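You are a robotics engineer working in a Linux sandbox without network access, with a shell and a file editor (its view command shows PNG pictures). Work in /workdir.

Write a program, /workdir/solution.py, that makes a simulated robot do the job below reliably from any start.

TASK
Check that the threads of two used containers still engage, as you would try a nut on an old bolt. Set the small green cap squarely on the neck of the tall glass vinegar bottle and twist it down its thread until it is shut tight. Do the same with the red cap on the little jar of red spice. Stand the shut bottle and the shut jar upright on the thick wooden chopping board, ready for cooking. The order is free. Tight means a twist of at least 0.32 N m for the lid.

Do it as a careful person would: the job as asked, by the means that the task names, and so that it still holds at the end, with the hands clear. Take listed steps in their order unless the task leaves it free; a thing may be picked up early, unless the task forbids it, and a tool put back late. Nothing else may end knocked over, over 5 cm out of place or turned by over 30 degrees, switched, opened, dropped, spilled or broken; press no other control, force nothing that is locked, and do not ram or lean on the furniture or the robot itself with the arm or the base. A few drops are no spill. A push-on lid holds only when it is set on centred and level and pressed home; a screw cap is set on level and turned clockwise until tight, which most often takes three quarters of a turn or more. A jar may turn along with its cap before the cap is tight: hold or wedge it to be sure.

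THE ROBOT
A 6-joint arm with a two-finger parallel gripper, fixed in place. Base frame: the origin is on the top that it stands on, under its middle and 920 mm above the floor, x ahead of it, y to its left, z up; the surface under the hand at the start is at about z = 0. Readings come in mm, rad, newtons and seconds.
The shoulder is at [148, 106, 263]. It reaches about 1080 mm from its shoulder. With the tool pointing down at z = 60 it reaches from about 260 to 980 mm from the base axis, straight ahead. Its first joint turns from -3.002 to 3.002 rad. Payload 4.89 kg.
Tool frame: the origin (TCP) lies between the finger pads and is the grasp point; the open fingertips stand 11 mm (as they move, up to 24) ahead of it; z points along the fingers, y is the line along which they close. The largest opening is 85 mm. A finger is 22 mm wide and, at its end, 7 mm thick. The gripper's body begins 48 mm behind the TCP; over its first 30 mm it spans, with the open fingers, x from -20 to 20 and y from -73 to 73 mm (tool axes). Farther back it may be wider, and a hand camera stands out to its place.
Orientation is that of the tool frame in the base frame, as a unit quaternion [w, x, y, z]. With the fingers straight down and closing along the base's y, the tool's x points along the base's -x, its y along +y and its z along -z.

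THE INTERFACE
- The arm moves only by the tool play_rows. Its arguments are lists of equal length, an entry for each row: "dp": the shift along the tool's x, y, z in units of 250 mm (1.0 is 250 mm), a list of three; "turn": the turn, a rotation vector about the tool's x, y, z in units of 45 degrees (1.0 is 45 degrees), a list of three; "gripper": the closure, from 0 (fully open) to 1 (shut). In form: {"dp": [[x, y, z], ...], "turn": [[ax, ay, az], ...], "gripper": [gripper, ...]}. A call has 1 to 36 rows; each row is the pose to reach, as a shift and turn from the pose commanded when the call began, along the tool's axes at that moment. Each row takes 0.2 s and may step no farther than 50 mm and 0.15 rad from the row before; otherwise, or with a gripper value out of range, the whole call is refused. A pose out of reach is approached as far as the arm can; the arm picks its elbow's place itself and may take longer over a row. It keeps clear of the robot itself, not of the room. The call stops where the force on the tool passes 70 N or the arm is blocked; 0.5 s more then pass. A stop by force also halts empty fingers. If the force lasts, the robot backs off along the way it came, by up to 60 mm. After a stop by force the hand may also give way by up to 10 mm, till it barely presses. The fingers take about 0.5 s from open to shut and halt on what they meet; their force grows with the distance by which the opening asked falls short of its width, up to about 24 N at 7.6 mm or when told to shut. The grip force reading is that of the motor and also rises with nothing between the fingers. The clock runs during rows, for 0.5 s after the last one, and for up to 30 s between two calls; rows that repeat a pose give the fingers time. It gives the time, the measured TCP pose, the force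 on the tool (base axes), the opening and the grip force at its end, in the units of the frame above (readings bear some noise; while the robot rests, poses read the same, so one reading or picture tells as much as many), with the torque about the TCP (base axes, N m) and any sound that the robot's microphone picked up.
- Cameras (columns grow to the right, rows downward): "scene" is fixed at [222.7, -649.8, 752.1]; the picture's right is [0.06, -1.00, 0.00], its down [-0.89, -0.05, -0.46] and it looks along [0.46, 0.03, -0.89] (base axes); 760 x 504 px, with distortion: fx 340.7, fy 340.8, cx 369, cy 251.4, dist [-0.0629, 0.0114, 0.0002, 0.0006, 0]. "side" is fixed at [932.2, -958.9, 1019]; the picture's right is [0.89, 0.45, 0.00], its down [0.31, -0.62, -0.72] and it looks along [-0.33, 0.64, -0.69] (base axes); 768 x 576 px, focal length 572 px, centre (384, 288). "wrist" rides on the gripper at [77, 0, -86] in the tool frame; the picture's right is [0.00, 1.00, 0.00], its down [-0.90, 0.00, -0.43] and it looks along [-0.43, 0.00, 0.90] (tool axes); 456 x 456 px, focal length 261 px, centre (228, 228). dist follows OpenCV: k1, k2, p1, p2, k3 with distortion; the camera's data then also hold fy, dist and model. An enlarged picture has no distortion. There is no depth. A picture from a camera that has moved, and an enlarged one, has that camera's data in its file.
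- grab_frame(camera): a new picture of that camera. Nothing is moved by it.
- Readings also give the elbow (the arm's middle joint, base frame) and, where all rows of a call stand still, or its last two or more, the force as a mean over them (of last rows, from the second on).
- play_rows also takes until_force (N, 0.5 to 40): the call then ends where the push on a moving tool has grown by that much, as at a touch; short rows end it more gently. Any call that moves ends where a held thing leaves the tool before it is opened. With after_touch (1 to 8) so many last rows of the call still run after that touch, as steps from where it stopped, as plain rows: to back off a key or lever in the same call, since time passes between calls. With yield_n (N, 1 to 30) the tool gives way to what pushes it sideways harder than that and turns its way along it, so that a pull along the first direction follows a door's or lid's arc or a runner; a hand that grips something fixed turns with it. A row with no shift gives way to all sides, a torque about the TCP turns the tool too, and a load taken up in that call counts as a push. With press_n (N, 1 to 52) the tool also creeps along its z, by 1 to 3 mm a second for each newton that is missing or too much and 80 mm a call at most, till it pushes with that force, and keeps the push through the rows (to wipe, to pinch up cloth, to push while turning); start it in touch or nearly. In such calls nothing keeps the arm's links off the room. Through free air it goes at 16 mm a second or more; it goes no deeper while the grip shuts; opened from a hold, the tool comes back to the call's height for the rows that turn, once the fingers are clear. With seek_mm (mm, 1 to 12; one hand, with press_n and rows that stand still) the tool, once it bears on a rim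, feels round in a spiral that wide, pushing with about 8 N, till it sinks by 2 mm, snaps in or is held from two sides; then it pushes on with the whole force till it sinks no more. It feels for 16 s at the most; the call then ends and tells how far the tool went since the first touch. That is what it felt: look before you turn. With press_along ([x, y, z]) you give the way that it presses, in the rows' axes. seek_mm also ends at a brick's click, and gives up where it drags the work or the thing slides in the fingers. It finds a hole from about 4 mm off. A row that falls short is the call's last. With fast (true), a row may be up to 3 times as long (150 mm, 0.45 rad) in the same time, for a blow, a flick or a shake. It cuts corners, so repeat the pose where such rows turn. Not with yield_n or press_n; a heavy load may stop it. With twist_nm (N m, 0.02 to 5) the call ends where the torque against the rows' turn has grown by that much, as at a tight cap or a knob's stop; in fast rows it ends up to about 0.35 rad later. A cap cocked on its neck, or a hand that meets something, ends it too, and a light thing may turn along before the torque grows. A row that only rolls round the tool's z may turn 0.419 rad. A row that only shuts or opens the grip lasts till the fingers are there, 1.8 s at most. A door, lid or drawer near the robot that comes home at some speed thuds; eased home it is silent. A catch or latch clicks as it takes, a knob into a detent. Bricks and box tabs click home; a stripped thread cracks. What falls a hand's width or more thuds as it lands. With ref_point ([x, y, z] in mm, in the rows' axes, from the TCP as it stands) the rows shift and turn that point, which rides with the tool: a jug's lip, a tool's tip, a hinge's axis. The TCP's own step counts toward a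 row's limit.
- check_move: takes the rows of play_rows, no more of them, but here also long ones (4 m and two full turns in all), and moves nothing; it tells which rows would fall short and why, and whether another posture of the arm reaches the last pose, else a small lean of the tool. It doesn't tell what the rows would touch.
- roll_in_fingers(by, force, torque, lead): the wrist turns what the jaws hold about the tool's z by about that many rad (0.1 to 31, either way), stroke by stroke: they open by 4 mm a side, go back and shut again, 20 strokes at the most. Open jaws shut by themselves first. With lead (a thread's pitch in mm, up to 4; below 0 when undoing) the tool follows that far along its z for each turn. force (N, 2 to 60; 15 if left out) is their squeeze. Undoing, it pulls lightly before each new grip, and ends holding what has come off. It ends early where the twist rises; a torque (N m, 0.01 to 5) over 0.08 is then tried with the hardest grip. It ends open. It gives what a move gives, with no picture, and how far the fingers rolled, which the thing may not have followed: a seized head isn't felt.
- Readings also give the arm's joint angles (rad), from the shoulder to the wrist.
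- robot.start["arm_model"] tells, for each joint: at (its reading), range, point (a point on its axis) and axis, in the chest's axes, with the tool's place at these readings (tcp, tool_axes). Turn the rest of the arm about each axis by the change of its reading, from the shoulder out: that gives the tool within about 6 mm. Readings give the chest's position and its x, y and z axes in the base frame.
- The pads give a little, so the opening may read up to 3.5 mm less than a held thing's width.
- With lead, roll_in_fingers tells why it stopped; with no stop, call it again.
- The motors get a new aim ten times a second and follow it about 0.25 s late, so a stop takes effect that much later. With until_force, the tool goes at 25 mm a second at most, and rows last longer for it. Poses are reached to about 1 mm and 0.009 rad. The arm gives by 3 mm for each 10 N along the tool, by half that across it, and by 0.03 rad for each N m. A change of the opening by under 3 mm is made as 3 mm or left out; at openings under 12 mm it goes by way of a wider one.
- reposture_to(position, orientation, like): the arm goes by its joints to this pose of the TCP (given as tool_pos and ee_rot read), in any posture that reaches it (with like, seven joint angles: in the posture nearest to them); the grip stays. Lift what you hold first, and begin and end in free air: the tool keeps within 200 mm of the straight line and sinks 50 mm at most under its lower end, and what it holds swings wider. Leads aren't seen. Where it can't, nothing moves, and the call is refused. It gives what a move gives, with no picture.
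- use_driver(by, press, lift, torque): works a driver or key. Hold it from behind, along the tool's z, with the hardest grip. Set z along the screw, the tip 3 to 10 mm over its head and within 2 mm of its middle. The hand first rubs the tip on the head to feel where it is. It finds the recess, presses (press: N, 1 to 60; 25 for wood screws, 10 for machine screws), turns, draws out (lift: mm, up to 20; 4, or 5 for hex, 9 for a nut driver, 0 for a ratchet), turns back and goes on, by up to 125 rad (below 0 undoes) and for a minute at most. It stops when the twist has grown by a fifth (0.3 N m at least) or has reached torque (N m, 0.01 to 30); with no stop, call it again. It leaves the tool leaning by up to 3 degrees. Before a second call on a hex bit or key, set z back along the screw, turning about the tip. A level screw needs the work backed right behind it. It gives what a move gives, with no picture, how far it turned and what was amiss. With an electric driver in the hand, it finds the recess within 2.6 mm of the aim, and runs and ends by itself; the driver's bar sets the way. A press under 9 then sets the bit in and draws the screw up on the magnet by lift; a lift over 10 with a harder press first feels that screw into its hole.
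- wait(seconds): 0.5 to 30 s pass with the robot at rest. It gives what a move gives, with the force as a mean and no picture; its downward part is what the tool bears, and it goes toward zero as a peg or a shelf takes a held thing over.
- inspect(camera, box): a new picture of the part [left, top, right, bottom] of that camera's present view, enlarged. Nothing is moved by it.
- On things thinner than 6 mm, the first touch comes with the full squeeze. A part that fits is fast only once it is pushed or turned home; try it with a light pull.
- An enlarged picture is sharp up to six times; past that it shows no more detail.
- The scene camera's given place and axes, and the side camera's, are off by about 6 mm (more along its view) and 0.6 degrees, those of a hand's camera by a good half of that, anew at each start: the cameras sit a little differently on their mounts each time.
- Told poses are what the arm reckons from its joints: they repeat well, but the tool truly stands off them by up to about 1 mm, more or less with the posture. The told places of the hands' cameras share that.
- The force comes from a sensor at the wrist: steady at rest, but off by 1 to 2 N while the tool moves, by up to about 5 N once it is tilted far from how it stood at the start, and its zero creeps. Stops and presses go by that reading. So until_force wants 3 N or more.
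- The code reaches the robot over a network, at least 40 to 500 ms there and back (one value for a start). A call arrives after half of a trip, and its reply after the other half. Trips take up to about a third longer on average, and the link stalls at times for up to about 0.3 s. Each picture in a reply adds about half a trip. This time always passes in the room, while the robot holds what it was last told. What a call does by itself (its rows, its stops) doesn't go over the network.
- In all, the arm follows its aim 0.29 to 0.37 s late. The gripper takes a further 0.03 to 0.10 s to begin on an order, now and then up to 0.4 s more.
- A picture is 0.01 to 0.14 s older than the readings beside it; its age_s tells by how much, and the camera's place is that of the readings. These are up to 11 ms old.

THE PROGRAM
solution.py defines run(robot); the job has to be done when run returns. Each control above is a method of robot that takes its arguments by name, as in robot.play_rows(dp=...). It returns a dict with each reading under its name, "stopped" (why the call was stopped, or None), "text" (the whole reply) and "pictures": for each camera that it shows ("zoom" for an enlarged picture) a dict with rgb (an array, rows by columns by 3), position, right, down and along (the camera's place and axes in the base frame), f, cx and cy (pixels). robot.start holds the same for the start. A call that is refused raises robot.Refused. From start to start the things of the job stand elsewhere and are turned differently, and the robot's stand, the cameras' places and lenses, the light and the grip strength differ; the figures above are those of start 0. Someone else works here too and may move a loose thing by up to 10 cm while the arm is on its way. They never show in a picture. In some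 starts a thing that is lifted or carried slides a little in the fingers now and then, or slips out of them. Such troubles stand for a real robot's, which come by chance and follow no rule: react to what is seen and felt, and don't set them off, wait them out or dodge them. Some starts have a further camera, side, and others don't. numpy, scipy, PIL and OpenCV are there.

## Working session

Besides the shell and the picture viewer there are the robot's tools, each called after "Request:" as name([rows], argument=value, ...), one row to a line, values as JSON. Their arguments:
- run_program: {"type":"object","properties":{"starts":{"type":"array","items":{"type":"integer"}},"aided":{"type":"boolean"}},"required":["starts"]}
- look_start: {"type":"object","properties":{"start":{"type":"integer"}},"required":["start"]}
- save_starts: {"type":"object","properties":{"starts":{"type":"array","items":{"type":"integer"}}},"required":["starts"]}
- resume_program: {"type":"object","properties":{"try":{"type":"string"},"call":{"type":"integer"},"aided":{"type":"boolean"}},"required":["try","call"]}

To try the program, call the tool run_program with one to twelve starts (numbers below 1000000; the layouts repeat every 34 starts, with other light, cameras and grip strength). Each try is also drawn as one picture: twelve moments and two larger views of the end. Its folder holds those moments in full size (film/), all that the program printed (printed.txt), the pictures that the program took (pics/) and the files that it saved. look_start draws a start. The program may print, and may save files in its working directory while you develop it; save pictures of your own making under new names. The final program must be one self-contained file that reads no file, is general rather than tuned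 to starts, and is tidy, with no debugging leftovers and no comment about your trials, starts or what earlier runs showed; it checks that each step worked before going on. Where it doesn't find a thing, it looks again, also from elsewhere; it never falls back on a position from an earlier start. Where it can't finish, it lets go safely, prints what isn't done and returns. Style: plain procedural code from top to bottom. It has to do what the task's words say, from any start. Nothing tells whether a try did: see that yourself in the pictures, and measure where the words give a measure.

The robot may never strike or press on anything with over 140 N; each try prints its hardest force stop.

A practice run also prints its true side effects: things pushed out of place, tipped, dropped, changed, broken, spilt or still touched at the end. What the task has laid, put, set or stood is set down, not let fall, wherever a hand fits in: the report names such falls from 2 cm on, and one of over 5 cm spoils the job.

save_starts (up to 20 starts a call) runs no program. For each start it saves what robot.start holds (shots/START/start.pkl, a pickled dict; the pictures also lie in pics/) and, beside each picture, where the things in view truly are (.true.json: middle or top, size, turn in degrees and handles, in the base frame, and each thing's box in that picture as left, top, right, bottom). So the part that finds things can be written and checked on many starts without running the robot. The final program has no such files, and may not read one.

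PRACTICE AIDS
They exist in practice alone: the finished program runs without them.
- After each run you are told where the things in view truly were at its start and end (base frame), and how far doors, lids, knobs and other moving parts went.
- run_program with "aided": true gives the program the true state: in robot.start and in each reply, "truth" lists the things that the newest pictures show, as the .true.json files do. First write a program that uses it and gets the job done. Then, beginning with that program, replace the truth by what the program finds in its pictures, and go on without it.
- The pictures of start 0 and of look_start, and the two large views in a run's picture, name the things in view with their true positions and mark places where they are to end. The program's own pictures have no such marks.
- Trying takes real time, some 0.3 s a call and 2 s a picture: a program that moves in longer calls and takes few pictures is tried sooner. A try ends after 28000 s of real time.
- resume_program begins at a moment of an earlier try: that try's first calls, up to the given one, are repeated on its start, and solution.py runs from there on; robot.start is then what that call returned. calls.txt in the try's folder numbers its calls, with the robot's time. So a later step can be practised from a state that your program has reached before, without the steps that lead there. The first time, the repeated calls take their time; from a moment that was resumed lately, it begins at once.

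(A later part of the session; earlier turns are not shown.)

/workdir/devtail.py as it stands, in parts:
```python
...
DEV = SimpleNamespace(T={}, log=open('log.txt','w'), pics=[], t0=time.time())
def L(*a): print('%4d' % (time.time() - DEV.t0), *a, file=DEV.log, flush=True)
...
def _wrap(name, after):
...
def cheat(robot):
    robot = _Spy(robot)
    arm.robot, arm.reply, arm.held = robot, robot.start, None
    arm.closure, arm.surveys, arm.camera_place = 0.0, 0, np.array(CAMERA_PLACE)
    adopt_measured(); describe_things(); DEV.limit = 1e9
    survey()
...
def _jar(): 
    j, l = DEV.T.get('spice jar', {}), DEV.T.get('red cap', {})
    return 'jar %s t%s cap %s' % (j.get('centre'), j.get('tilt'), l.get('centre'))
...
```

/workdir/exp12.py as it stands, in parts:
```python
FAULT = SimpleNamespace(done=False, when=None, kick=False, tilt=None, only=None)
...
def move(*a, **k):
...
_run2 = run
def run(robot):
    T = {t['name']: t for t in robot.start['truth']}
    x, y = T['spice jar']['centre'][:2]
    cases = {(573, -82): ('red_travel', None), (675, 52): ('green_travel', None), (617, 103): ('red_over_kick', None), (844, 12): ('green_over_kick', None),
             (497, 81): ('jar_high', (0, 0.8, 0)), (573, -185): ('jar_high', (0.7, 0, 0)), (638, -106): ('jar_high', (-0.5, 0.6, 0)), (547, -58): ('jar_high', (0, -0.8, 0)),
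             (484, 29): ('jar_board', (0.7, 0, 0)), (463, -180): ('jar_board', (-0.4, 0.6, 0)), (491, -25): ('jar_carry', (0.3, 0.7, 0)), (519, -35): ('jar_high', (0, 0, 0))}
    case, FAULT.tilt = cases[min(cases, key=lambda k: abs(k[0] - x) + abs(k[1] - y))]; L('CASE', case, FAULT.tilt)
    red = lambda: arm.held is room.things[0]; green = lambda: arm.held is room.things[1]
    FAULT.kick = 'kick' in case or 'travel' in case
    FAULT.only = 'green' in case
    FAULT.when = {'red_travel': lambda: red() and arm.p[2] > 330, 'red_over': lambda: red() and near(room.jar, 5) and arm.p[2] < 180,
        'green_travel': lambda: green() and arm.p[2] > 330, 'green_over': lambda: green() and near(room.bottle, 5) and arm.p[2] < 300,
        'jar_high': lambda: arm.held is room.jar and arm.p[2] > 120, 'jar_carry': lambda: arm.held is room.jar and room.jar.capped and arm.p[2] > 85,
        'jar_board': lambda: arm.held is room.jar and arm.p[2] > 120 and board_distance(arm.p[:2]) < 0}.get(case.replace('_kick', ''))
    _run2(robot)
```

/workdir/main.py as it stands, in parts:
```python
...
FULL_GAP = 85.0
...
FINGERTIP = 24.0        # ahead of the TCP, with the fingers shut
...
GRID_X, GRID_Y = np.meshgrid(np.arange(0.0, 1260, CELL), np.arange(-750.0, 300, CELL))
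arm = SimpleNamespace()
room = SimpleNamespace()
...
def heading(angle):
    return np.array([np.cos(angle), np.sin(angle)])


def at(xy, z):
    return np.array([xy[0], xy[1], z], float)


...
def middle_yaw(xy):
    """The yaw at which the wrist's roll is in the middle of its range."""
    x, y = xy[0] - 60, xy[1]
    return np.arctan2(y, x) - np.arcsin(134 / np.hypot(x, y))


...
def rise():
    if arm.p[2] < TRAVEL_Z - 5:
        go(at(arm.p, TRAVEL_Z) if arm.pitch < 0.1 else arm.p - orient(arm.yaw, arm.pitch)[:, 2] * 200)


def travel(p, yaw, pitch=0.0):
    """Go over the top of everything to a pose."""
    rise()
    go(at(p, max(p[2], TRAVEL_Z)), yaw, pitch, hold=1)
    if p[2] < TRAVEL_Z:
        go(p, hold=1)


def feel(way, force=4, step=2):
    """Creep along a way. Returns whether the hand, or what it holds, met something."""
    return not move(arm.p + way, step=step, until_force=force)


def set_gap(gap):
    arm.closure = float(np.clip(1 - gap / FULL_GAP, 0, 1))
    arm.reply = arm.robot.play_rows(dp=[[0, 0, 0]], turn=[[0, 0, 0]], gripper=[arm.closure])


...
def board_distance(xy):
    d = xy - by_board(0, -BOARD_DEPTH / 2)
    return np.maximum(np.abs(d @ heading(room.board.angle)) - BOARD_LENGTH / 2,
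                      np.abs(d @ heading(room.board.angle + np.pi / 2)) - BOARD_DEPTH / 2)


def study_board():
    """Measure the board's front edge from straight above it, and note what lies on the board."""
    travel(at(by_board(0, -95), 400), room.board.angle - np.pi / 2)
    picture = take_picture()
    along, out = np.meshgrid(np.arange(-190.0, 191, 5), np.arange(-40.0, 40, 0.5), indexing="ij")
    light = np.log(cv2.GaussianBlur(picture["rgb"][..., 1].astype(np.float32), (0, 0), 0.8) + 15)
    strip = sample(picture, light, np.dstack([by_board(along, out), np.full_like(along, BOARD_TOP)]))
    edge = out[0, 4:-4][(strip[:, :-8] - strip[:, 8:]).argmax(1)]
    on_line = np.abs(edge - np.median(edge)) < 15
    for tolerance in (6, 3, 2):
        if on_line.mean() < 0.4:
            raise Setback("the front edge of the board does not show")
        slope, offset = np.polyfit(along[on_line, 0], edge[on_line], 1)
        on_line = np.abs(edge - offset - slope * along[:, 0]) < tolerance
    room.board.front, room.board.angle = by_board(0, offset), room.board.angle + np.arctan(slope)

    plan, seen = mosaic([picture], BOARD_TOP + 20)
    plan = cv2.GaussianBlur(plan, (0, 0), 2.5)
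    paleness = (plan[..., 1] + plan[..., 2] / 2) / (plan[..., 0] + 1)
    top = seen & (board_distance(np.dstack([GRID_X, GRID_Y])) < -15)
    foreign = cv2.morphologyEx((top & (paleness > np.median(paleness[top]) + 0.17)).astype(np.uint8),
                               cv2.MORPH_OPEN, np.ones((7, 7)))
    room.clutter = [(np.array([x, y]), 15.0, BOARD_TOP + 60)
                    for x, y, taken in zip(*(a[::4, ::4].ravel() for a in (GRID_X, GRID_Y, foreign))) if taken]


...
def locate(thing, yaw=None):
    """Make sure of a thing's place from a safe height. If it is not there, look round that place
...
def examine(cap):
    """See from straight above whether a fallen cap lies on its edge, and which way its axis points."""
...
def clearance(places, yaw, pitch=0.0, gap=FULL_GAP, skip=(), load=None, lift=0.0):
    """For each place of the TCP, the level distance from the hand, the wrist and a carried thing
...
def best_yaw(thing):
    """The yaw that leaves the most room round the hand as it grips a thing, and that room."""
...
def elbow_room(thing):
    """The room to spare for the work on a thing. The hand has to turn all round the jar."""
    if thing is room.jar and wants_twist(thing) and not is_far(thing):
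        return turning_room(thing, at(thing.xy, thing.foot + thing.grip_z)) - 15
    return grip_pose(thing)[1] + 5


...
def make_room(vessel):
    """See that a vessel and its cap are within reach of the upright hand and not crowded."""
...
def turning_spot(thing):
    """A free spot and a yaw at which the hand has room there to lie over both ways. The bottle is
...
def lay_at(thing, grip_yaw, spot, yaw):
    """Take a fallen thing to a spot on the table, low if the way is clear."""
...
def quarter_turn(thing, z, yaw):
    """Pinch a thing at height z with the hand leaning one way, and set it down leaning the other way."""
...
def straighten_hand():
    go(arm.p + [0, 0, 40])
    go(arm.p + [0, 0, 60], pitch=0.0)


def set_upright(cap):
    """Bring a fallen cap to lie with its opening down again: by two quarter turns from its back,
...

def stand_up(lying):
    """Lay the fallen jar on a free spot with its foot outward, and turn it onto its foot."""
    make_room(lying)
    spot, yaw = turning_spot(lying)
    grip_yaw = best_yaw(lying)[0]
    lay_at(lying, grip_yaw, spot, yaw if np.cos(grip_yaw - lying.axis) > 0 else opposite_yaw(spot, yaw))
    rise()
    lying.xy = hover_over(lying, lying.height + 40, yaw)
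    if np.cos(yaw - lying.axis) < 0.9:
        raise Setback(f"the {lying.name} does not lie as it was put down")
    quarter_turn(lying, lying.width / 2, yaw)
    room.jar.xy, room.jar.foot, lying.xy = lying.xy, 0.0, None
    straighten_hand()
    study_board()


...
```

Request:
run_program(starts=[0,2,10,13,9,11,15,32,27,16,21,24], aided=true)

```text
start 0: the program ran to its end; ended at 287 s after 195 calls; force stops 0; side effects: none; picture: runs/056_start0/film.png
truly, at the start (base frame, mm): vinegar bottle middle [1021.0, 5.0, 117.0], turned 128.0 degrees; spice jar middle [573.0, -82.0, 50.0], turned 140.0 degrees; chopping board middle [322.0, -460.0, 20.0], turned 180.0 degrees; peeled potato middle [469.0, -340.0, 63.0], turned -161.0 degrees; lid middle [680.0, -100.0, 9.0], turned 180.0 degrees
truly, at the end (base frame, mm): vinegar bottle middle [1021.0, 5.0, 117.0], turned 128.0 degrees; spice jar middle [362.0, -289.0, 90.0], turned 10.0 degrees; chopping board middle [321.0, -461.0, 20.0], turned -180.0 degrees; lid middle [362.0, -289.0, 135.0], turned -125.0 degrees; peeled potato middle [470.0, -344.0, 63.0], turned -161.0 degrees; glass water bowl middle [331.0, -461.0, 83.0], turned -180.0 degrees
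Trying again: the red cap slipped out of the fingers
DEV ABORT

start 2: the program ran to its end; ended at 297 s after 215 calls; force stops 0; side effects: none; picture: runs/056_start2/film.png
truly, at the start (base frame, mm): vinegar bottle middle [960.0, 85.0, 117.0], turned -79.0 degrees; spice jar middle [675.0, 52.0, 50.0], turned 156.0 degrees; chopping board middle [422.0, -410.0, 20.0], turned 180.0 degrees
truly, at the end (base frame, mm): vinegar bottle middle [354.0, -251.0, 157.0], turned -139.0 degrees; spice jar middle [675.0, 52.0, 50.0], turned 156.0 degrees; chopping board middle [422.0, -410.0, 20.0], turned 180.0 degrees; lid middle [354.0, -251.0, 268.0], turned -89.0 degrees; glass water bowl middle [432.0, -410.0, 83.0], turned -180.0 degrees; peeled potato middle [569.0, -290.0, 63.0], turned -161.0 degrees; potato middle [84.0, -325.0, 72.0], turned 136.0 degrees; potato middle [95.0, -398.0, 88.0], turned -85.0 degrees
Trying again: the green cap slipped out of the fingers
DEV ABORT

start 10: the program ran to its end; ended at 310 s after 196 calls; force stops 0; side effects: none; picture: runs/056_start10/film.png
truly, at the start (base frame, mm): vinegar bottle middle [1067.0, 6.0, 117.0], turned 110.0 degrees; spice jar middle [617.0, 103.0, 50.0], turned -18.0 degrees; chopping board middle [422.0, -410.0, 20.0], turned 180.0 degrees
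truly, at the end (base frame, mm): vinegar bottle middle [1067.0, 6.0, 117.0], turned 110.0 degrees; spice jar middle [459.0, -239.0, 90.0], turned -171.0 degrees; chopping board middle [421.0, -413.0, 20.0], turned -180.0 degrees; lid middle [459.0, -239.0, 135.0], turned 104.0 degrees; peeled potato middle [570.0, -295.0, 63.0], turned -161.0 degrees; glass water bowl middle [431.0, -413.0, 83.0], turned -180.0 degrees
Trying again: the red cap slipped out of the fingers
DEV ABORT

start 13: the program ran to its end; ended at 277 s after 177 calls; force stops 0; side effects: none; picture: runs/056_start13/film.png
truly, at the start (base frame, mm): vinegar bottle middle [1027.0, -16.0, 117.0], turned 85.0 degrees; spice jar middle [844.0, 12.0, 50.0], turned -18.0 degrees; chopping board middle [422.0, -460.0, 20.0], turned 180.0 degrees; lid middle [530.0, -100.0, 9.0], turned 180.0 degrees; peeled potato middle [569.0, -340.0, 63.0], turned -161.0 degrees
truly, at the end (base frame, mm): vinegar bottle middle [356.0, -302.0, 157.0], turned 28.0 degrees; spice jar middle [844.0, 12.0, 50.0], turned -18.0 degrees; chopping board middle [422.0, -460.0, 20.0], turned 180.0 degrees; lid middle [356.0, -302.0, 268.0], turned -169.0 degrees; glass water bowl middle [432.0, -460.0, 83.0], turned 180.0 degrees; peeled potato middle [569.0, -340.0, 63.0], turned -161.0 degrees; potato middle [84.0, -375.0, 72.0], turned 136.0 degrees; potato middle [95.0, -448.0, 88.0], turned -85.0 degrees; lid middle [530.0, -100.0, 9.0], turned 180.0 degrees
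Trying again: the green cap slipped out of the fingers
DEV ABORT

start 9: the program ran to its end; ended at 525 s after 291 calls; force stops 0; side effects: none; picture: runs/056_start9/film.png
truly, at the start (base frame, mm): vinegar bottle middle [708.0, -61.0, 117.0], turned 69.0 degrees; spice jar middle [497.0, 81.0, 50.0], turned 126.0 degrees; chopping board middle [422.0, -410.0, 20.0], turned 180.0 degrees
truly, at the end (base frame, mm): vinegar bottle middle [570.0, 49.0, 117.0], turned 75.0 degrees; spice jar middle [456.0, -244.0, 90.0], turned 69.0 degrees; chopping board middle [421.0, -413.0, 20.0], turned -180.0 degrees; lid middle [456.0, -244.0, 135.0], turned -51.0 degrees; peeled potato middle [569.0, -295.0, 63.0], turned -161.0 degrees; glass water bowl middle [431.0, -413.0, 83.0], turned -180.0 degrees
Trying again: the spice jar slipped out of the fingers
DEV ABORT

start 11: the program ran to its end; ended at 543 s after 354 calls; force stops 0; side effects: spice jar tipped; picture: runs/056_start11/film.png
truly, at the start (base frame, mm): vinegar bottle middle [789.0, -9.0, 117.0], turned 53.0 degrees; spice jar middle [573.0, -185.0, 50.0], turned -62.0 degrees; chopping board middle [422.0, -460.0, 20.0], turned 180.0 degrees; glass water bowl middle [432.0, -460.0, 83.0], turned -180.0 degrees; potato middle [95.0, -448.0, 88.0], turned -85.0 degrees; potato middle [84.0, -375.0, 72.0], turned 136.0 degrees
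truly, at the end (base frame, mm): vinegar bottle middle [465.0, -3.0, 117.0], turned 51.0 degrees; spice jar middle [356.0, -213.0, 22.0], turned 92.0 degrees; chopping board middle [421.0, -462.0, 20.0], turned -180.0 degrees; lid middle [312.0, -214.0, 22.0], turned 92.0 degrees; peeled potato middle [568.0, -342.0, 63.0], turned -161.0 degrees
Trying again: the spice jar slipped out of the fingers
Trying again: there is no room to work on the fallen jar
DEV ABORT

start 15: the program ran to its end; ended at 617 s after 323 calls; force stops 0; side effects: none; picture: runs/056_start15/film.png
truly, at the start (base frame, mm): vinegar bottle middle [704.0, -23.0, 117.0], turned -92.0 degrees; spice jar middle [638.0, -106.0, 50.0], turned 82.0 degrees; chopping board middle [372.0, -460.0, 20.0], turned 180.0 degrees; peeled potato middle [519.0, -340.0, 63.0], turned -161.0 degrees; glass water bowl middle [382.0, -460.0, 83.0], turned -180.0 degrees; lid middle [480.0, -100.0, 9.0], turned 180.0 degrees
truly, at the end (base frame, mm): vinegar bottle middle [704.0, -23.0, 117.0], turned -92.0 degrees; spice jar middle [417.0, -284.0, 90.0], turned 171.0 degrees; chopping board middle [371.0, -462.0, 20.0], turned -180.0 degrees; lid middle [417.0, -284.0, 135.0], turned 126.0 degrees; peeled potato middle [518.0, -342.0, 63.0], turned -161.0 degrees; glass water bowl middle [381.0, -462.0, 83.0], turned -180.0 degrees
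Trying again: the spice jar slipped out of the fingers
Trying again: the spice jar has been moved
Trying again: the spice jar found nothing to stand on
DEV ABORT

start 32: the program ran to its end; ended at 476 s after 308 calls; force stops 0; side effects: none; picture: runs/056_start32/film.png
truly, at the start (base frame, mm): vinegar bottle middle [755.0, 40.0, 117.0], turned -102.0 degrees; spice jar middle [547.0, -58.0, 50.0], turned -90.0 degrees; chopping board middle [372.0, -460.0, 20.0], turned 180.0 degrees
truly, at the end (base frame, mm): vinegar bottle middle [755.0, 40.0, 117.0], turned -102.0 degrees; spice jar middle [402.0, -291.0, 90.0], turned -156.0 degrees; chopping board middle [371.0, -463.0, 20.0], turned -180.0 degrees; lid middle [402.0, -291.0, 135.0], turned -91.0 degrees; peeled potato middle [517.0, -343.0, 63.0], turned -161.0 degrees; glass water bowl middle [381.0, -462.0, 83.0], turned -180.0 degrees
Trying again: the spice jar slipped out of the fingers
Trying again: the spice jar met something over the board
DEV ABORT

start 27: the program ran to its end; ended at 400 s after 244 calls; force stops 0; side effects: none; picture: runs/056_start27/film.png
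truly, at the start (base frame, mm): vinegar bottle middle [811.0, -65.0, 117.0], turned -157.0 degrees; spice jar middle [484.0, 29.0, 50.0], turned -149.0 degrees; chopping board middle [372.0, -410.0, 20.0], turned 180.0 degrees; peeled potato middle [519.0, -290.0, 63.0], turned -161.0 degrees; glass water bowl middle [382.0, -410.0, 83.0], turned 180.0 degrees; lid middle [480.0, -50.0, 9.0], turned 180.0 degrees
truly, at the end (base frame, mm): vinegar bottle middle [811.0, -65.0, 117.0], turned -157.0 degrees; spice jar middle [409.0, -239.0, 90.0], turned 176.0 degrees; chopping board middle [371.0, -412.0, 20.0], turned -180.0 degrees; lid middle [409.0, -239.0, 135.0], turned -16.0 degrees; peeled potato middle [518.0, -292.0, 63.0], turned -161.0 degrees; glass water bowl middle [381.0, -412.0, 83.0], turned -180.0 degrees
truly, parts that move: cloth drawer slides from 0 (shut) to 350 (open) mm: 0 at the start, 0 to 0 on the way, 0 at the end
Trying again: the spice jar slipped out of the fingers
DEV ABORT

start 16: the program ran to its end; ended at 472 s after 261 calls; force stops 0; side effects: none; picture: runs/056_start16/film.png
truly, at the start (base frame, mm): vinegar bottle middle [789.0, 66.0, 117.0], turned -69.0 degrees; spice jar middle [463.0, -180.0, 50.0], turned -4.0 degrees; chopping board middle [372.0, -460.0, 20.0], turned 180.0 degrees
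truly, at the end (base frame, mm): vinegar bottle middle [789.0, 66.0, 117.0], turned -69.0 degrees; spice jar middle [409.0, -288.0, 90.0], turned 114.0 degrees; chopping board middle [371.0, -462.0, 20.0], turned -180.0 degrees; lid middle [409.0, -288.0, 135.0], turned -62.0 degrees; peeled potato middle [518.0, -342.0, 63.0], turned -161.0 degrees; glass water bowl middle [381.0, -468.0, 83.0], turned 179.0 degrees
Trying again: the spice jar slipped out of the fingers
DEV ABORT

start 21: the program ran to its end; ended at 445 s after 280 calls; force stops 0; side effects: spice jar/cap is still touched; picture: runs/056_start21/film.png
truly, at the start (base frame, mm): vinegar bottle middle [1112.0, -6.0, 117.0], turned 109.0 degrees; spice jar middle [491.0, -25.0, 50.0], turned -66.0 degrees; chopping board middle [472.0, -460.0, 20.0], turned 180.0 degrees; lid middle [580.0, -100.0, 9.0], turned 180.0 degrees
truly, at the end (base frame, mm): vinegar bottle middle [1112.0, -6.0, 117.0], turned 109.0 degrees; spice jar middle [510.0, -230.0, 50.0], turned 143.0 degrees; chopping board middle [470.0, -466.0, 20.0], turned -180.0 degrees; lid middle [509.0, -231.0, 95.0], turned 162.0 degrees; peeled potato middle [616.0, -346.0, 63.0], turned -161.0 degrees; glass water bowl middle [480.0, -465.0, 83.0], turned -180.0 degrees; lid middle [830.0, -100.0, 9.0], turned 180.0 degrees; potato middle [134.0, -375.0, 72.0], turned 136.0 degrees; potato middle [145.0, -448.0, 88.0], turned -85.0 degrees; woven placemat middle [903.0, -441.0, 1.0], its own corners [[1098.0, -201.0, 1.0], [708.0, -201.0, 1.0], [708.0, -681.0, 1.0], [1098.0, -681.0, 1.0]], 100% lying open
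Trying again: the spice jar slipped out of the fingers
Trying again: the cap of the spice jar is not tight yet
DEV ABORT

start 24: the program ran to its end; ended at 345 s after 190 calls; force stops 0; side effects: none; picture: runs/056_start24/film.png
truly, at the start (base frame, mm): vinegar bottle middle [1013.0, -138.0, 117.0], turned -50.0 degrees; spice jar middle [519.0, -35.0, 50.0], turned -52.0 degrees; chopping board middle [422.0, -460.0, 20.0], turned 180.0 degrees; lid middle [530.0, -100.0, 9.0], turned 180.0 degrees; peeled potato middle [569.0, -340.0, 63.0], turned -161.0 degrees
truly, at the end (base frame, mm): vinegar bottle middle [1013.0, -138.0, 117.0], turned -50.0 degrees; spice jar middle [461.0, -288.0, 90.0], turned 166.0 degrees; chopping board middle [421.0, -462.0, 20.0], turned -180.0 degrees; lid middle [461.0, -288.0, 135.0], turned -145.0 degrees; peeled potato middle [568.0, -342.0, 63.0], turned -161.0 degrees; glass water bowl middle [431.0, -462.0, 83.0], turned -180.0 degrees
truly, parts that move: cloth drawer slides from 0 (shut) to 350 (open) mm: 0 at the start, 0 to 0 on the way, 0 at the end
Trying again: the spice jar slipped out of the fingers
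DEV ABORT
```

```bash
cd /workdir; for s in 9 11 15 32 27 16 21 24; do echo "== $s"; ./lg $s . 400 | sed -n '/FAULT/,$p' | grep -E "FAULT|fit_bands reach (80|16)|turning|SETB|!!|quarter|stand|FINI|fetch|study" | cut -c1-170 | head -16; done; for s in 0 2 10 13; do echo "== $s"; ./lg $s "FAULT|quarter|examine|hollow|FINI|stand_on" 170; done
```

```text
== 9
 759 FAULT drop spice jar [466.1 -162.6 136.5]
 790 179 stand_on_board SETBACK Setback the spice jar slipped out of the fingers
 906 200 fit_bands reach 80 [663.2 -95. ] axis 114 score 2.63 foot 0 z 335 | jar [663, -93, 21] t90 cap [682, -133, 21]
 939 204 study_board [426. -199.7] 0.002 clutter 174 true [421, -413, 20]
 972 210 fetch t=361
1086 228 fetch true [570, 49, 117] t0 cap [780, -50, 9] t0 turned 255 t=393
1086 228 turning_spot (([490., -90.]), np.float64(-0.1162817215625912))
1119 234 fit_bands reach 16 [665.2 -93. ] axis 117 score 2.24 foot 0 z 83 | jar [664, -92, 22] t90 cap [684, -132, 22]
1246 250 fit_bands reach 16 [487.8 -88.4] axis 354 score 1.93 foot 0 z 83 | jar [491, -89, 21] t90 cap [447, -84, 21]
1334 260 quarter_turn fallen jar [487.8 -88.4] {'centre': [484, -88, 50], 'tilt': 0}
1384 265 study_board [426. -199.5] 0.005 clutter 178 true [421, -413, 20]
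1384 265 stand_up [487.8 -88.4] jar [484, -88, 50] t0 cap [484, -88, 95] t=467
1604 287 stand_on_board true [456, -244, 90] t0 cap [456, -244, 135] t0 turned 270 t=516
1620 FINISHED spice jar True
== 11
 510 FAULT drop spice jar [456.9 -210.7 142.9]
 531 147 stand_on_board SETBACK Setback the spice jar slipped out of the fingers
 616 168 fit_bands reach 80 [352.2 -214.6] axis 3 score 2.56 foot 0 z 335 | jar [356, -213, 22] t90 cap [312, -214, 22]
 635 172 study_board [417. -245.5] -0.003 clutter 110 true [421, -462, 20]
 669 179 fetch t=270
 751 196 fetch true [609, 9, 117] t0 cap [780, -100, 9] t0 turned 233 t=297
 787 201 fetch t=304
 894 216 fetch true [568, -30, 117] t0 cap [780, -100, 9] t0 turned 233 t=328
 936 221 fetch t=335
1036 236 fetch true [529, 9, 117] t0 cap [780, -100, 9] t0 turned 233 t=358
1068 241 fetch t=365
1145 256 fetch true [489, -31, 117] t0 cap [780, -100, 9] t0 turned 233 t=390
1145 256 stand_up SETBACK Setback there is no room to work on the fallen jar
1273 276 fit_bands reach 80 [352.2 -213.2] axis 3 score 2.60 foot 0 z 335 | jar [356, -213, 22] t90 cap [312, -214, 22]
1308 280 study_board [417. -245.] -0.003 clutter 113 true [421, -462, 20]
1366 286 fetch t=438
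== 15
 856 FAULT drop spice jar [405.7 -211.2 137.1]
 889 172 stand_on_board SETBACK Setback the spice jar slipped out of the fingers
 991 194 fit_bands reach 80 [421.8 -205.4] axis 258 score 1.24 foot 40 z 375 | jar [422, -219, 45] t53 cap [414, -254, 71]
1011 197 study_board [366. -242.1] 0.008 clutter 149 true [371, -462, 20]
1058 206 hover_over SETBACK Hitch the spice jar has been moved
1058 206 stand_on_board SETBACK Hitch the spice jar has been moved
1141 226 stand_on_board SETBACK Setback the spice jar found nothing to stand on
1230 248 fit_bands reach 80 [413.8 -273.2] axis 90 score 2.74 foot 40 z 375 | jar [417, -272, 61] t89 cap [417, -316, 62]
1253 252 study_board [366. -242.6] 0.008 clutter 131 true [371, -462, 20]
1270 255 turning_spot (([490., -50.]), np.float64(-0.43047087160376685))
1306 261 fit_bands reach 16 [418.8 -276.2] axis 87 score 2.10 foot 40 z 123 | jar [417, -272, 61] t89 cap [417, -316, 62]
1393 278 fit_bands reach 16 [491.8 -48.9] axis 351 score 2.08 foot 0 z 83 | jar [494, -52, 21] t90 cap [450, -44, 21]
1448 288 quarter_turn fallen jar [491.8 -48.9] {'centre': [491, -50, 50], 'tilt': 0}
1479 294 study_board [366. -242.3] 0.010 clutter 129 true [371, -462, 20]
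1479 294 stand_up [491.8 -48.9] jar [491, -50, 50] t0 cap [491, -50, 95] t=552
1593 320 stand_on_board true [417, -284, 90] t0 cap [417, -284, 135] t0 turned 269 t=609
== 32
 520 FAULT drop spice jar [402.1 -211.2 136.8]
 542 150 stand_on_board SETBACK Setback the spice jar slipped out of the fingers
 618 170 fit_bands reach 80 [405.4 -96.2] axis 270 score 2.43 foot 0 z 335 | jar [405, -98, 22] t90 cap [405, -53, 22]
 640 174 study_board [372. -248.7] -0.000 clutter 138 true [371, -463, 20]
 658 177 turning_spot (([490., -50.]), np.float64(-0.43047087160376685))
 680 184 fit_bands reach 16 [407.4 -96.2] axis 273 score 1.60 foot 0 z 83 | jar [405, -98, 22] t90 cap [405, -53, 22]
 735 203 fit_bands reach 16 [490.6 -48.4] axis 339 score 1.66 foot 0 z 83 | jar [491, -53, 22] t90 cap [451, -34, 22]
 784 219 quarter_turn fallen jar [490.6 -48.4] {'centre': [490, -47, 50], 'tilt': 0}
 805 224 study_board [372. -248.6] 0.000 clutter 143 true [371, -463, 20]
 805 224 stand_up [490.6 -48.4] jar [490, -47, 50] t0 cap [490, -47, 95] t=333
 981 258 stand_on_board SETBACK Setback the spice jar met something over the board
1080 282 fit_bands reach 80 [383.8 -242. ] axis 51 score 1.00 foot 0 z 335 | jar [407, -209, 50] t0 cap [407, -209, 95]
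1089 284 study_board [372. -248.2] 0.000 clutter 134 true [371, -463, 20]
1163 305 stand_on_board true [402, -291, 90] t0 cap [402, -291, 135] t0 turned 270 t=470
1170 FINISHED spice jar True
== 27
 567 FAULT drop spice jar [408.6 -239. 136.5]
 594 152 stand_on_board SETBACK Setback the spice jar slipped out of the fingers
 680 172 fit_bands reach 80 [438. -205.] axis 195 score 2.58 foot 40 z 375 | jar [437, -204, 62] t90 cap [480, -192, 62]
 700 176 study_board [369. -196.1] -0.003 clutter 120 true [371, -412, 20]
 712 179 turning_spot (([490., -10.]), np.float64(-0.34006874484767685))
 735 185 fit_bands reach 16 [440. -202.] axis 195 score 2.09 foot 40 z 123 | jar [437, -204, 62] t90 cap [480, -192, 62]
 816 202 fit_bands reach 16 [490.9 -8.1] axis 357 score 2.05 foot 0 z 83 | jar [494, -10, 22] t90 cap [449, -6, 22]
 865 212 quarter_turn fallen jar [490.9 -8.1] {'centre': [491, -7, 50], 'tilt': 0}
 894 217 study_board [369. -196.] -0.004 clutter 115 true [371, -412, 20]
 894 217 stand_up [490.9 -8.1] jar [491, -7, 50] t0 cap [491, -7, 95] t=345
1011 241 stand_on_board true [409, -239, 90] t0 cap [409, -239, 135] t0 turned 269 t=393
1018 FINISHED spice jar True
== 16
 617 FAULT drop spice jar [409.1 -287.9 136.7]
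 642 164 stand_on_board SETBACK Setback the spice jar slipped out of the fingers
 741 187 fit_bands reach 80 [401.2 -320.2] axis 69 score 2.34 foot 40 z 375 | jar [404, -319, 62] t90 cap [388, -361, 62]
 762 191 study_board [369. -245.7] 0.006 clutter 97 true [371, -462, 20]
 781 194 turning_spot (([490., -50.]), np.float64(-0.43047087160376685))
 826 200 fit_bands reach 16 [403.2 -322.2] axis 69 score 2.27 foot 40 z 123 | jar [404, -319, 62] t90 cap [388, -361, 62]
 937 216 fit_bands reach 16 [492.5 -45.6] axis 348 score 2.02 foot 0 z 83 | jar [494, -47, 22] t90 cap [450, -39, 22]
 982 226 quarter_turn fallen jar [492.5 -45.6] {'centre': [492, -46, 50], 'tilt': 0}
1009 232 study_board [369. -245.9] 0.007 clutter 88 true [371, -462, 20]
1009 232 stand_up [492.5 -45.6] jar [492, -46, 50] t0 cap [492, -46, 95] t=409
1111 258 stand_on_board true [409, -288, 90] t0 cap [409, -288, 135] t0 turned 271 t=465
1118 FINISHED spice jar True
== 21
 194 FAULT drop spice jar [492.2 -25. 89. ]
 207 79 wedge SETBACK Setback the spice jar slipped out of the fingers
 207 79 tighten SETBACK Setback the spice jar slipped out of the fingers
 249 99 fit_bands reach 80 [533.2 -8.8] axis 201 score 2.90 foot 0 z 335 | jar [530, -5, 22] t90 cap [572, 11, 22]
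 262 104 study_board [471. -241.9] 0.003 clutter 187 true [472, -460, 20]
 267 106 turning_spot (([530., -10.]), np.float64(-0.3103234981241448))
 281 112 fit_bands reach 16 [533.2 -3.8] axis 201 score 2.00 foot 0 z 83 | jar [530, -5, 22] t90 cap [572, 11, 22]
 331 125 fit_bands reach 16 [527.9 -13.7] axis 342 score 2.02 foot 0 z 83 | jar [530, -15, 22] t90 cap [487, -2, 22]
 371 135 quarter_turn fallen jar [527.9 -13.7] {'centre': [528, -14, 50], 'tilt': 0}
 393 141 study_board [471. -241.8] 0.004 clutter 181 true [472, -460, 20]
 393 141 stand_up [527.9 -13.7] jar [528, -14, 50] t0 cap [528, -14, 95] t=233
 855 223 tighten SETBACK Hitch the cap of the spice jar is not tight yet
== 24
 591 FAULT drop spice jar [460. -212.4 137.3]
 617 147 stand_on_board SETBACK Setback the spice jar slipped out of the fingers
 696 166 fit_bands reach 80 [437.4 -249.2] axis 60 score 1.00 foot 0 z 335 | jar [460, -211, 50] t0 cap [460, -211, 95]
 714 168 study_board [420. -244.] 0.002 clutter 136 true [421, -462, 20]
 819 187 stand_on_board true [461, -288, 90] t0 cap [461, -288, 135] t0 turned 270 t=337
 829 FINISHED spice jar True
== 0
 90 FAULT drop red cap [429.2 -101.2 335. ]
 142 63 examine red c [435.3 -88.5] e[-0.7 -1.5] axis None true {'centre': [436, -87, 9], 'tilt': 0, 'yaw': 180}
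 154 69 examine red c [435.3 -88.2] e[-0.7 -1.2] axis None true {'centre': [436, -87, 9], 'tilt': 0, 'yaw': 180}
 161 74 shows_hollow False tilt 0
 592 192 stand_on_board true [362, -289, 90] t0 cap [362, -289, 135] t0 turned 270 t=281
 599 FINISHED spice jar True
== 2
 197 FAULT drop green cap [779.6 -49.8 335. ]
 326 92 examine green [779.2 -51.9] e[0.2 0.1] axis None true {'centre': [779, -52, 9], 'tilt': 0, 'yaw': 179}
 335 96 examine green [779.2 -52. ] e[0.2 -0. ] axis None true {'centre': [779, -52, 9], 'tilt': 0, 'yaw': 179}
 350 101 shows_hollow False tilt 0
 944 212 stand_on_board true [354, -251, 157] t0 cap [354, -251, 268] t0 turned 269 t=292
 951 FINISHED vinegar bottle True
== 10
 102 FAULT drop red cap [616.6 103.4 175. ]
 649 193 stand_on_board true [459, -239, 90] t0 cap [459, -239, 135] t0 turned 271 t=303
 657 FINISHED spice jar True
== 13
 244 FAULT drop green cap [651.2 28.6 295. ]
 804 174 stand_on_board true [356, -302, 157] t0 cap [356, -302, 268] t0 turned 269 t=272
 812 FINISHED vinegar bottle True
```

```bash
cd /workdir; ./lg 32 . 400 | sed -n '/stand_up/,/SETBACK/p' | cut -c1-170 | tail -22; echo; ./lg 21 . 400 | sed -n '/stand_up/,$p' | cut -c1-130 | awk 'NR<14 || NR%3==0' | head -60; head -30 exp4.py exp6.py exp7.py | cut -c1-200
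```

```text
 805 224 stand_up [490.6 -48.4] jar [490, -47, 50] t0 cap [490, -47, 95] t=333
 880 237 close_on spice jar gap 42.5 f 39.6 p [490.2 -47.5 70.1] true [490, -47, 50] t0 cap [491, -47, 95] t0 turned 270
 880 237 route (19, [([402. , -215.1])])
 888 239 hangs_free True p [468.2 -89.4 88.9] dF [0.3 0.2 -1.7] M [-0.01, 0.12, 0] true [468, -89, 69] t0 cap
 893 240 hangs_free True p [446.4 -131.6 89.1] dF [0. -0.1 -1.2] M [0.01, 0.08, 0] true [447, -132, 69] t0 ca
 898 241 hangs_free False p [424.5 -173.6 90.3] dF [0.8 0.4 2.9] M [0.04, 0.06, 0] true [426, -166, 51] t5 ca
 906 243 hangs_free True p [401.8 -215.1 99.7] dF [-0.2 0. -1.4] M [0, 0.04, 0] true [403, -208, 61] t5 ca
 911 244 feel True [402. -215.2 90.2] F [0, 0.5, 0.9]
 917 246 release spi [406, -205, 50] t0 red [406, -205, 95] t0
 942 253 close_on spice jar gap 41.5 f 39.1 p [406.3 -204.5 70. ] true [407, -205, 50] t0 cap [407, -205, 95] t0 turned 270
 981 258 stand_on_board SETBACK Setback the spice jar met something over the board

 393 141 stand_up [527.9 -13.7] jar [528, -14, 50] t0 cap [528, -14, 95] t=233
 438 153 close_on spice jar gap 42.8 f 40.2 p [529. -13. 69.3] true [528, -13, 50] t0 cap [528, -13, 95] t0 turned 248
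 438 153 route (19, [([500.9, -202.2])])
 448 156 hangs_free True p [520.9 -61.7 89.3] dF [0. 0. -1.8] M [-0.01, -0.01, 0] true [520, -62, 70] t1 cap
 451 157 hangs_free True p [514.4 -108.2 89.4] dF [0. 0.2 -1.4] M [-0.03, -0.03, -0.02] true [513, -108, 70] t1 ca
 455 158 hangs_free True p [507.9 -155.6 88.9] dF [0.1 0.3 -1.6] M [-0.03, 0.01, 0] true [507, -155, 70] t1 ca
 458 159 hangs_free True p [501.7 -202.7 89.3] dF [0.2 0.1 -1.9] M [-0.01, 0.03, -0.01] true [501, -203, 70] t1 ca
 465 160 feel True [501.9 -202.8 69.6] F [-0.4, 0.3, 0.6]
 472 162 feel True [501.8 -223.7 71.7] F [0.1, 1.3, -1.3]
 475 163 feel True [501.5 -223.9 69.4] F [-0.2, 0, 0.3]
 483 165 release spi [500, -223, 50] t0 red [500, -223, 95] t0
 498 170 stray_of 1.3 spice [500.7 -222.9] e[0.7 0.1]
 498 170 wedge true [500, -223, 50] t0 cap [500, -223, 95] t0 turned 247 t=281
 506 wait [-0.1, 0.5, 0.3] [-0.05, -0.03, 0.02]
 524 177 move [502.6 -225.1 56.2] yaw -0.27 F [-2.1, 4, 15.5] Mz 0.00 95] t0 turned 247
 535 180 move [503.5 -225.4 55.4] yaw -0.27 F [-4.1, 10.5, 50] Mz -0.06 95] t1 turned 247
 555 183 move [504.8 -226.6 55.3] yaw -0.51 F [0.2, 13.3, 49.2] Mz 0.12 95] t0 turned 254
 576 186 move [506.1 -227.5 55.4] yaw -0.75 F [3.7, 15.9, 51.6] Mz 0.19 95] t0 turned 257
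 596 189 move [507. -227.5 55.1] yaw -0.99 F [6, 17.9, 51.4] Mz 0.30 94] t0 turned 263
 619 192 move [507.6 -227.6 55.1] yaw -1.23 F [6.2, 16.6, 53.6] Mz 0.12 94] t1 turned 263
 642 195 move [508. -228.6 55.4] yaw -1.47 F [7.5, 16.8, 52.7] Mz 0.39 95] t1 turned 265
 665 198 move [508.3 -228.3 55.1] yaw -1.71 F [9.7, 17.5, 49.8] Mz 0.30 94] t1 turned 267
 688 201 move [508.5 -229.6 55.7] yaw -1.95 F [7.9, 13.8, 54.7] Mz 0.28 95] t2 turned 268
 708 204 move [508. -229.6 55.5] yaw -2.11 F [9.9, 15.2, 48.7] Mz 0.44 95] t2 turned 269
 728 207 move [508. -229.3 55.3] yaw -2.35 F [7.8, 16.6, 53.6] Mz 0.49 95] t2 turned 270
 754 210 move [507. -229.9 55.5] yaw -2.59 F [8.6, 14.7, 51] Mz 0.29 95] t2 turned 271
 779 213 move [507. -229.8 55.5] yaw -2.83 F [7, 16.8, 50.6] Mz 0.43 95] t2 turned 270
 799 216 move [507.1 -229.2 55.3] yaw -2.99 F [5.9, 18.9, 52.4] Mz 0.40 95] t2 turned 271
 826 219 move [506.7 -229.2 55.4] yaw -3.23 F [5.8, 13.9, 51] Mz 0.41 95] t2 turned 270
 855 223 tighten SETBACK Hitch the cap of the spice jar is not tight yet
 937 239 hangs_free True p [501.8 -206. 89. ] dF [0.2 -0.4 -1.2] M [0.02, 0.1, -0.01] true [501, -206, 69] t0 ca
 957 243 feel True [501.3 -229.4 69.7] F [0.7, 0.5, 0.2]
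 981 250 wedge true [500, -229, 50] t0 cap [500, -229, 95] t0 turned 271 t=402
 996 wait [0.5, 0.3, 0] [-0.02, 0.05, 0.02]
1010 258 move [503.1 -231.1 55.7] yaw -0.26 F [-2.8, 6, 31.4] Mz -0.01 94] t1 turned 270
1025 261 move [504.4 -232.2 55.1] yaw -0.34 F [-1.8, 11.3, 51.9] Mz 0.14 94] t1 turned 270
1046 264 move [506. -232.1 55.3] yaw -0.58 F [4.1, 16.3, 51.5] Mz 0.24 94] t0 turned 270
1065 267 move [507.1 -233.4 55.2] yaw -0.82 F [6.3, 13.1, 50.2] Mz 0.18 94] t0 turned 270
1079 270 move [507.5 -232.9 55.4] yaw -1.06 F [8.4, 16.3, 52.8] Mz 0.40 94] t0 turned 271
1096 273 move [507.9 -233.1 55.4] yaw -1.30 F [9.7, 15.5, 51.7] Mz 0.28 94] t1 turned 270
1113 276 move [507.9 -234.2 55.3] yaw -1.54 F [8.8, 15.3, 51.7] Mz 0.48 94] t1 turned 270
1128 279 move [507.7 -234.8 55.5] yaw -1.78 F [8.5, 16.6, 52.4] Mz 0.34 94] t1 turned 271
==> exp4.py <==

def run(robot):
    arm.robot, arm.reply, arm.held = robot, robot.start, None
    arm.closure = 0.0; adopt_measured()
    for xy in [(390, -90), (390, 30), (410, -130), (430, -30), (690, 70), (690, -110)]:
        xy = np.array(xy, float); out = []
        for swing in (0, .4, -.4, .8, -.8):
            yaw = middle_yaw(xy) + swing
            go(at(xy, 340), yaw, 0.0)
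            poses = [(at(xy, 50), yaw, 0.0), pinch_pose(xy, 30, yaw, PINCH_PITCHES[0]), pinch_pose(xy, 9, yaw, PINCH_PITCHES[0]), pinch_pose(xy, 34, yaw, PINCH_PITCHES[0]), pinch_pose(xy, 30, yaw, PIN
            r = robot.check_move(dp=[(arm.axes.T @ (p - arm.p) / 250).tolist() for p, y, t in poses], turn=[(Rotation.from_matrix(arm.axes.T @ orient(y, t)).as_rotvec() / (np.pi / 4)).tolist() for p, 
            L(xy, swing, r['text'][:200].replace('\n', ' | '))

==> exp6.py <==

DEV.limit = 105
_g = _Spy.__getattr__
def _ga(s, k):
    f = _g(s, k)
    def h(**kw):
        r = f(**kw)
        if s.n > 30 and 'tool_pos' in r:
            c, j = DEV.T.get('red cap'), DEV.T.get('spice jar')
            L('  call', s.n, k, r['tool_pos'], 'gap', r['finger_gap'], 'F', r['ft_force'], 'cap', c and (c['centre'], c['tilt']), 'jar', j and (j['centre'], j['tilt']))
        return r
    return h
_Spy.__getattr__ = _ga

==> exp7.py <==

def run(robot):
    robot = _Spy(robot)
    arm.robot, arm.reply, arm.held = robot, robot.start, None
    arm.closure, arm.surveys, arm.camera_place = 0.0, 0, np.array(CAMERA_PLACE)
    adopt_measured(); describe_things(); DEV.limit = 900
    room.jar.capped = room.jar.tight = True; room.things[1].fallen = True
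    lost = True
    for _ in range(4):
        try:
            if lost: let_go(); survey(); study_board(); lost = False
            finish(room.bottle); break
        except Setback as t:
            print('again', t); lost = arm.held is not None or not isinstance(t, Hitch)
```

```bash
cd /workdir; sed -n 252,264p runs/056_start32/calls.txt; ./lg 32 . 300 | sed -n '/met something/,+4p' | cut -c1-200; grep -l "quarter\|turn_over\|shows_hollow True" runs/*/log.txt | tr '\n' ' '; cat exp3.py | head -40
```

```text
252 379.1 s play_rows
253 380.8 s play_rows
254 383.2 s play_rows
255 384.9 s play_rows
256 386.1 s play_rows
257 387.8 s play_rows
258 389.5 s play_rows
259 394.4 s play_rows
260 395.6 s play_rows
261 396.7 s play_rows
262 398.6 s play_rows
263 399.5 s play_rows
264 401.5 s play_rows
 981 258 stand_on_board SETBACK Setback the spice jar met something over the board
1003 259 feel True [401.6 -214.9 118.5] F [0.7, 0.4, 0.7]
1010 261 release spi [407, -209, 50] t0 red [407, -209, 95] t0
1080 282 fit_bands reach 80 [383.8 -242. ] axis 51 score 1.00 foot 0 z 335 | jar [407, -209, 50] t0 cap [407, -209, 95]
1080 282 survey red c None +1 | green [726. -102.] e[-4. -2.] +2 | spice [408. -210.] e[1. -1.] +0 | vineg [750. 36.] e[-5. -4.] +2 | falle None +0
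runs/024_start0/log.txt runs/024_start13/log.txt runs/024_start3/log.txt runs/024_start5/log.txt runs/024_start7/log.txt runs/025_start3/log.txt runs/055_start155/log.txt runs/056_start15/log.txt runs/056_start16/log.txt runs/056_start21/log.txt runs/056_start27/log.txt runs/056_start32/log.txt runs/056_start9/log.txt 
def flips(cap, swing):
    global turning_spot
    cap.fallen = True
    examine(cap)
    spot = turning_spot(cap)[0]
    def ts(c):
        for s in free_spots(cap, 390):
            yaw = middle_yaw(s) + swing
            if np.linalg.norm(s) < 700 and all(clearance(*pinch_pose(s, 9, yaw, p), gap=cap.width + 22, skip=[cap])[0] > 20 for p in (0.0, -0.5, *PINCH_PITCHES)):
                L('SPOT', s, yaw); return s, yaw
        raise Setback('none')
    turning_spot = ts
    turn_over(cap, 1); examine(cap)
    set_upright(cap)

def offsets(vessel, direction):
    global find_neck
    f = find_neck
    def g(v, z):
        v.xy = v.xy + 1.6 * heading(direction); f(v, z)
    find_neck = g
    study_board()
    put_cap_on(vessel); tighten(vessel)

def run(robot):
    cheat(robot)
    x = int(DEV.T['spice jar']['centre'][0])
    plan = {497: (3, 0), 638: (3, 3.14), 547: (3, 1.57), 484: (3, -1.57), 667: (2, 0.8), 675: (2, 3.9), 573: (0, 1.2), 425: (1, -1.2), 515: (0, 0.8), 824: (1, -0.8)}
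    what = plan[min(plan, key=lambda k: abs(k - x))]
    if what[0] < 2: flips(room.things[what[0]], what[1])
    else: offsets(room.things[what[0]], what[1])
```

```bash
cd /workdir; python - <<'EOF'
s = open('main.py').read()
def rep(a, b, n=1):
    global s
    assert s.count(a) == n, (a, s.count(a))
    s = s.replace(a, b)
rep('''def stand_up(lying):
    """Lay the fallen jar on a free spot with its foot outward, and turn it onto its foot."""
    make_room(lying)
''', '''def roll_clear(lying):
    """Roll the fallen jar away from the side of the board under the shut fingertips, until a finger
    fits in between."""
    for _ in range(4):
        middle = middle_yaw(lying.xy)
        yaw = middle + (lying.axis - middle) % np.pi - np.pi / 2
        away = at(max(heading(yaw), -heading(yaw), key=lambda way: board_distance(lying.xy + way)), 0)
        place = at(lying.xy, lying.height + FINGERTIP + 8) - 9 * away
        if (not 0 < board_distance(lying.xy) < 70 or elbow_room(lying) >= 0
                or clearance([place, place + 42 * away], yaw, gap=0, skip=[lying]).min() < 0):
            return
        set_gap(0)
        travel(place, yaw)
        if feel([0, 0, -13]):
            move(arm.p - [0, 0, 2])
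            move(arm.p + 42 * away, step=4)
        rise()
        set_gap(FULL_GAP)
        locate(lying)


def stand_up(lying):
    """Lay the fallen jar on a free spot with its foot outward, and turn it onto its foot."""
    roll_clear(lying)
    make_room(lying)
''')
rep('''    top = seen & (board_distance(np.dstack([GRID_X, GRID_Y])) < -15)
''', '''    cells = np.dstack([GRID_X, GRID_Y])
    top = seen & (board_distance(cells) < -15)
    if room.lying.xy is not None:
        top &= np.linalg.norm(cells - room.lying.xy, axis=2) > room.lying.radius
''')
open('main.py', 'w').write(s)
EOF
cat >> devtail.py <<'EOF'
_wrap('roll_clear', lambda r, t: '%s %s' % (t.xy, _jar()))
EOF
python - <<'EOF'
s = open('/workdir/exp12.py').read()
a, b = s.index('    cases = {'), s.index('    case, FAULT.tilt')
s = s[:a] + '''    cases = {(573, -82): ('flip0_1', None), (675, 52): ('flip1_2', None), (617, 103): ('flip0_2', None), (844, 12): ('flip1_1', None),
             (573, -185): ('jar_high', (0.7, 0, 0)), (636, -157): ('jar_high', (-0.7, 0, 0)), (635, -75): ('jar_high', (0.7, -0.15, 0)), (623, -53): ('jar_high', (-0.7, 0.15, 0)),
             (476, -53): ('jar_board', (-0.7, 0, 0)), (425, -10): ('jar_board', (0.5, -0.4, 0)), (410, -58): ('jar_high', (0.6, 0.35, 0)), (565, 28): ('jar_high', (-0.6, -0.35, 0))}
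''' + s[b:]
s = s.replace('''    _run2(robot)
''', '''    if case.startswith('flip'):
        cheat(robot); study_board(); DEV.limit = 400
        cap = room.things[int(case[4])]; cap.fallen = True
        examine(cap); spot, yaw = turning_spot(cap); lay_at(cap, best_yaw(cap)[0], spot, yaw)
        quarter_turn(cap, 9, yaw)
        if case[6] == '2': quarter_turn(cap, cap.radius, yaw)
        straighten_hand(); L('FAULT flipped')
        try: set_upright(cap); L('FINISHED')
        except _Abort: pass
        return
    _run2(robot)
''')
open('/workdir/exp13.py', 'w').write(s)
EOF
./mke exp13.py
```

```text
(no output)
```

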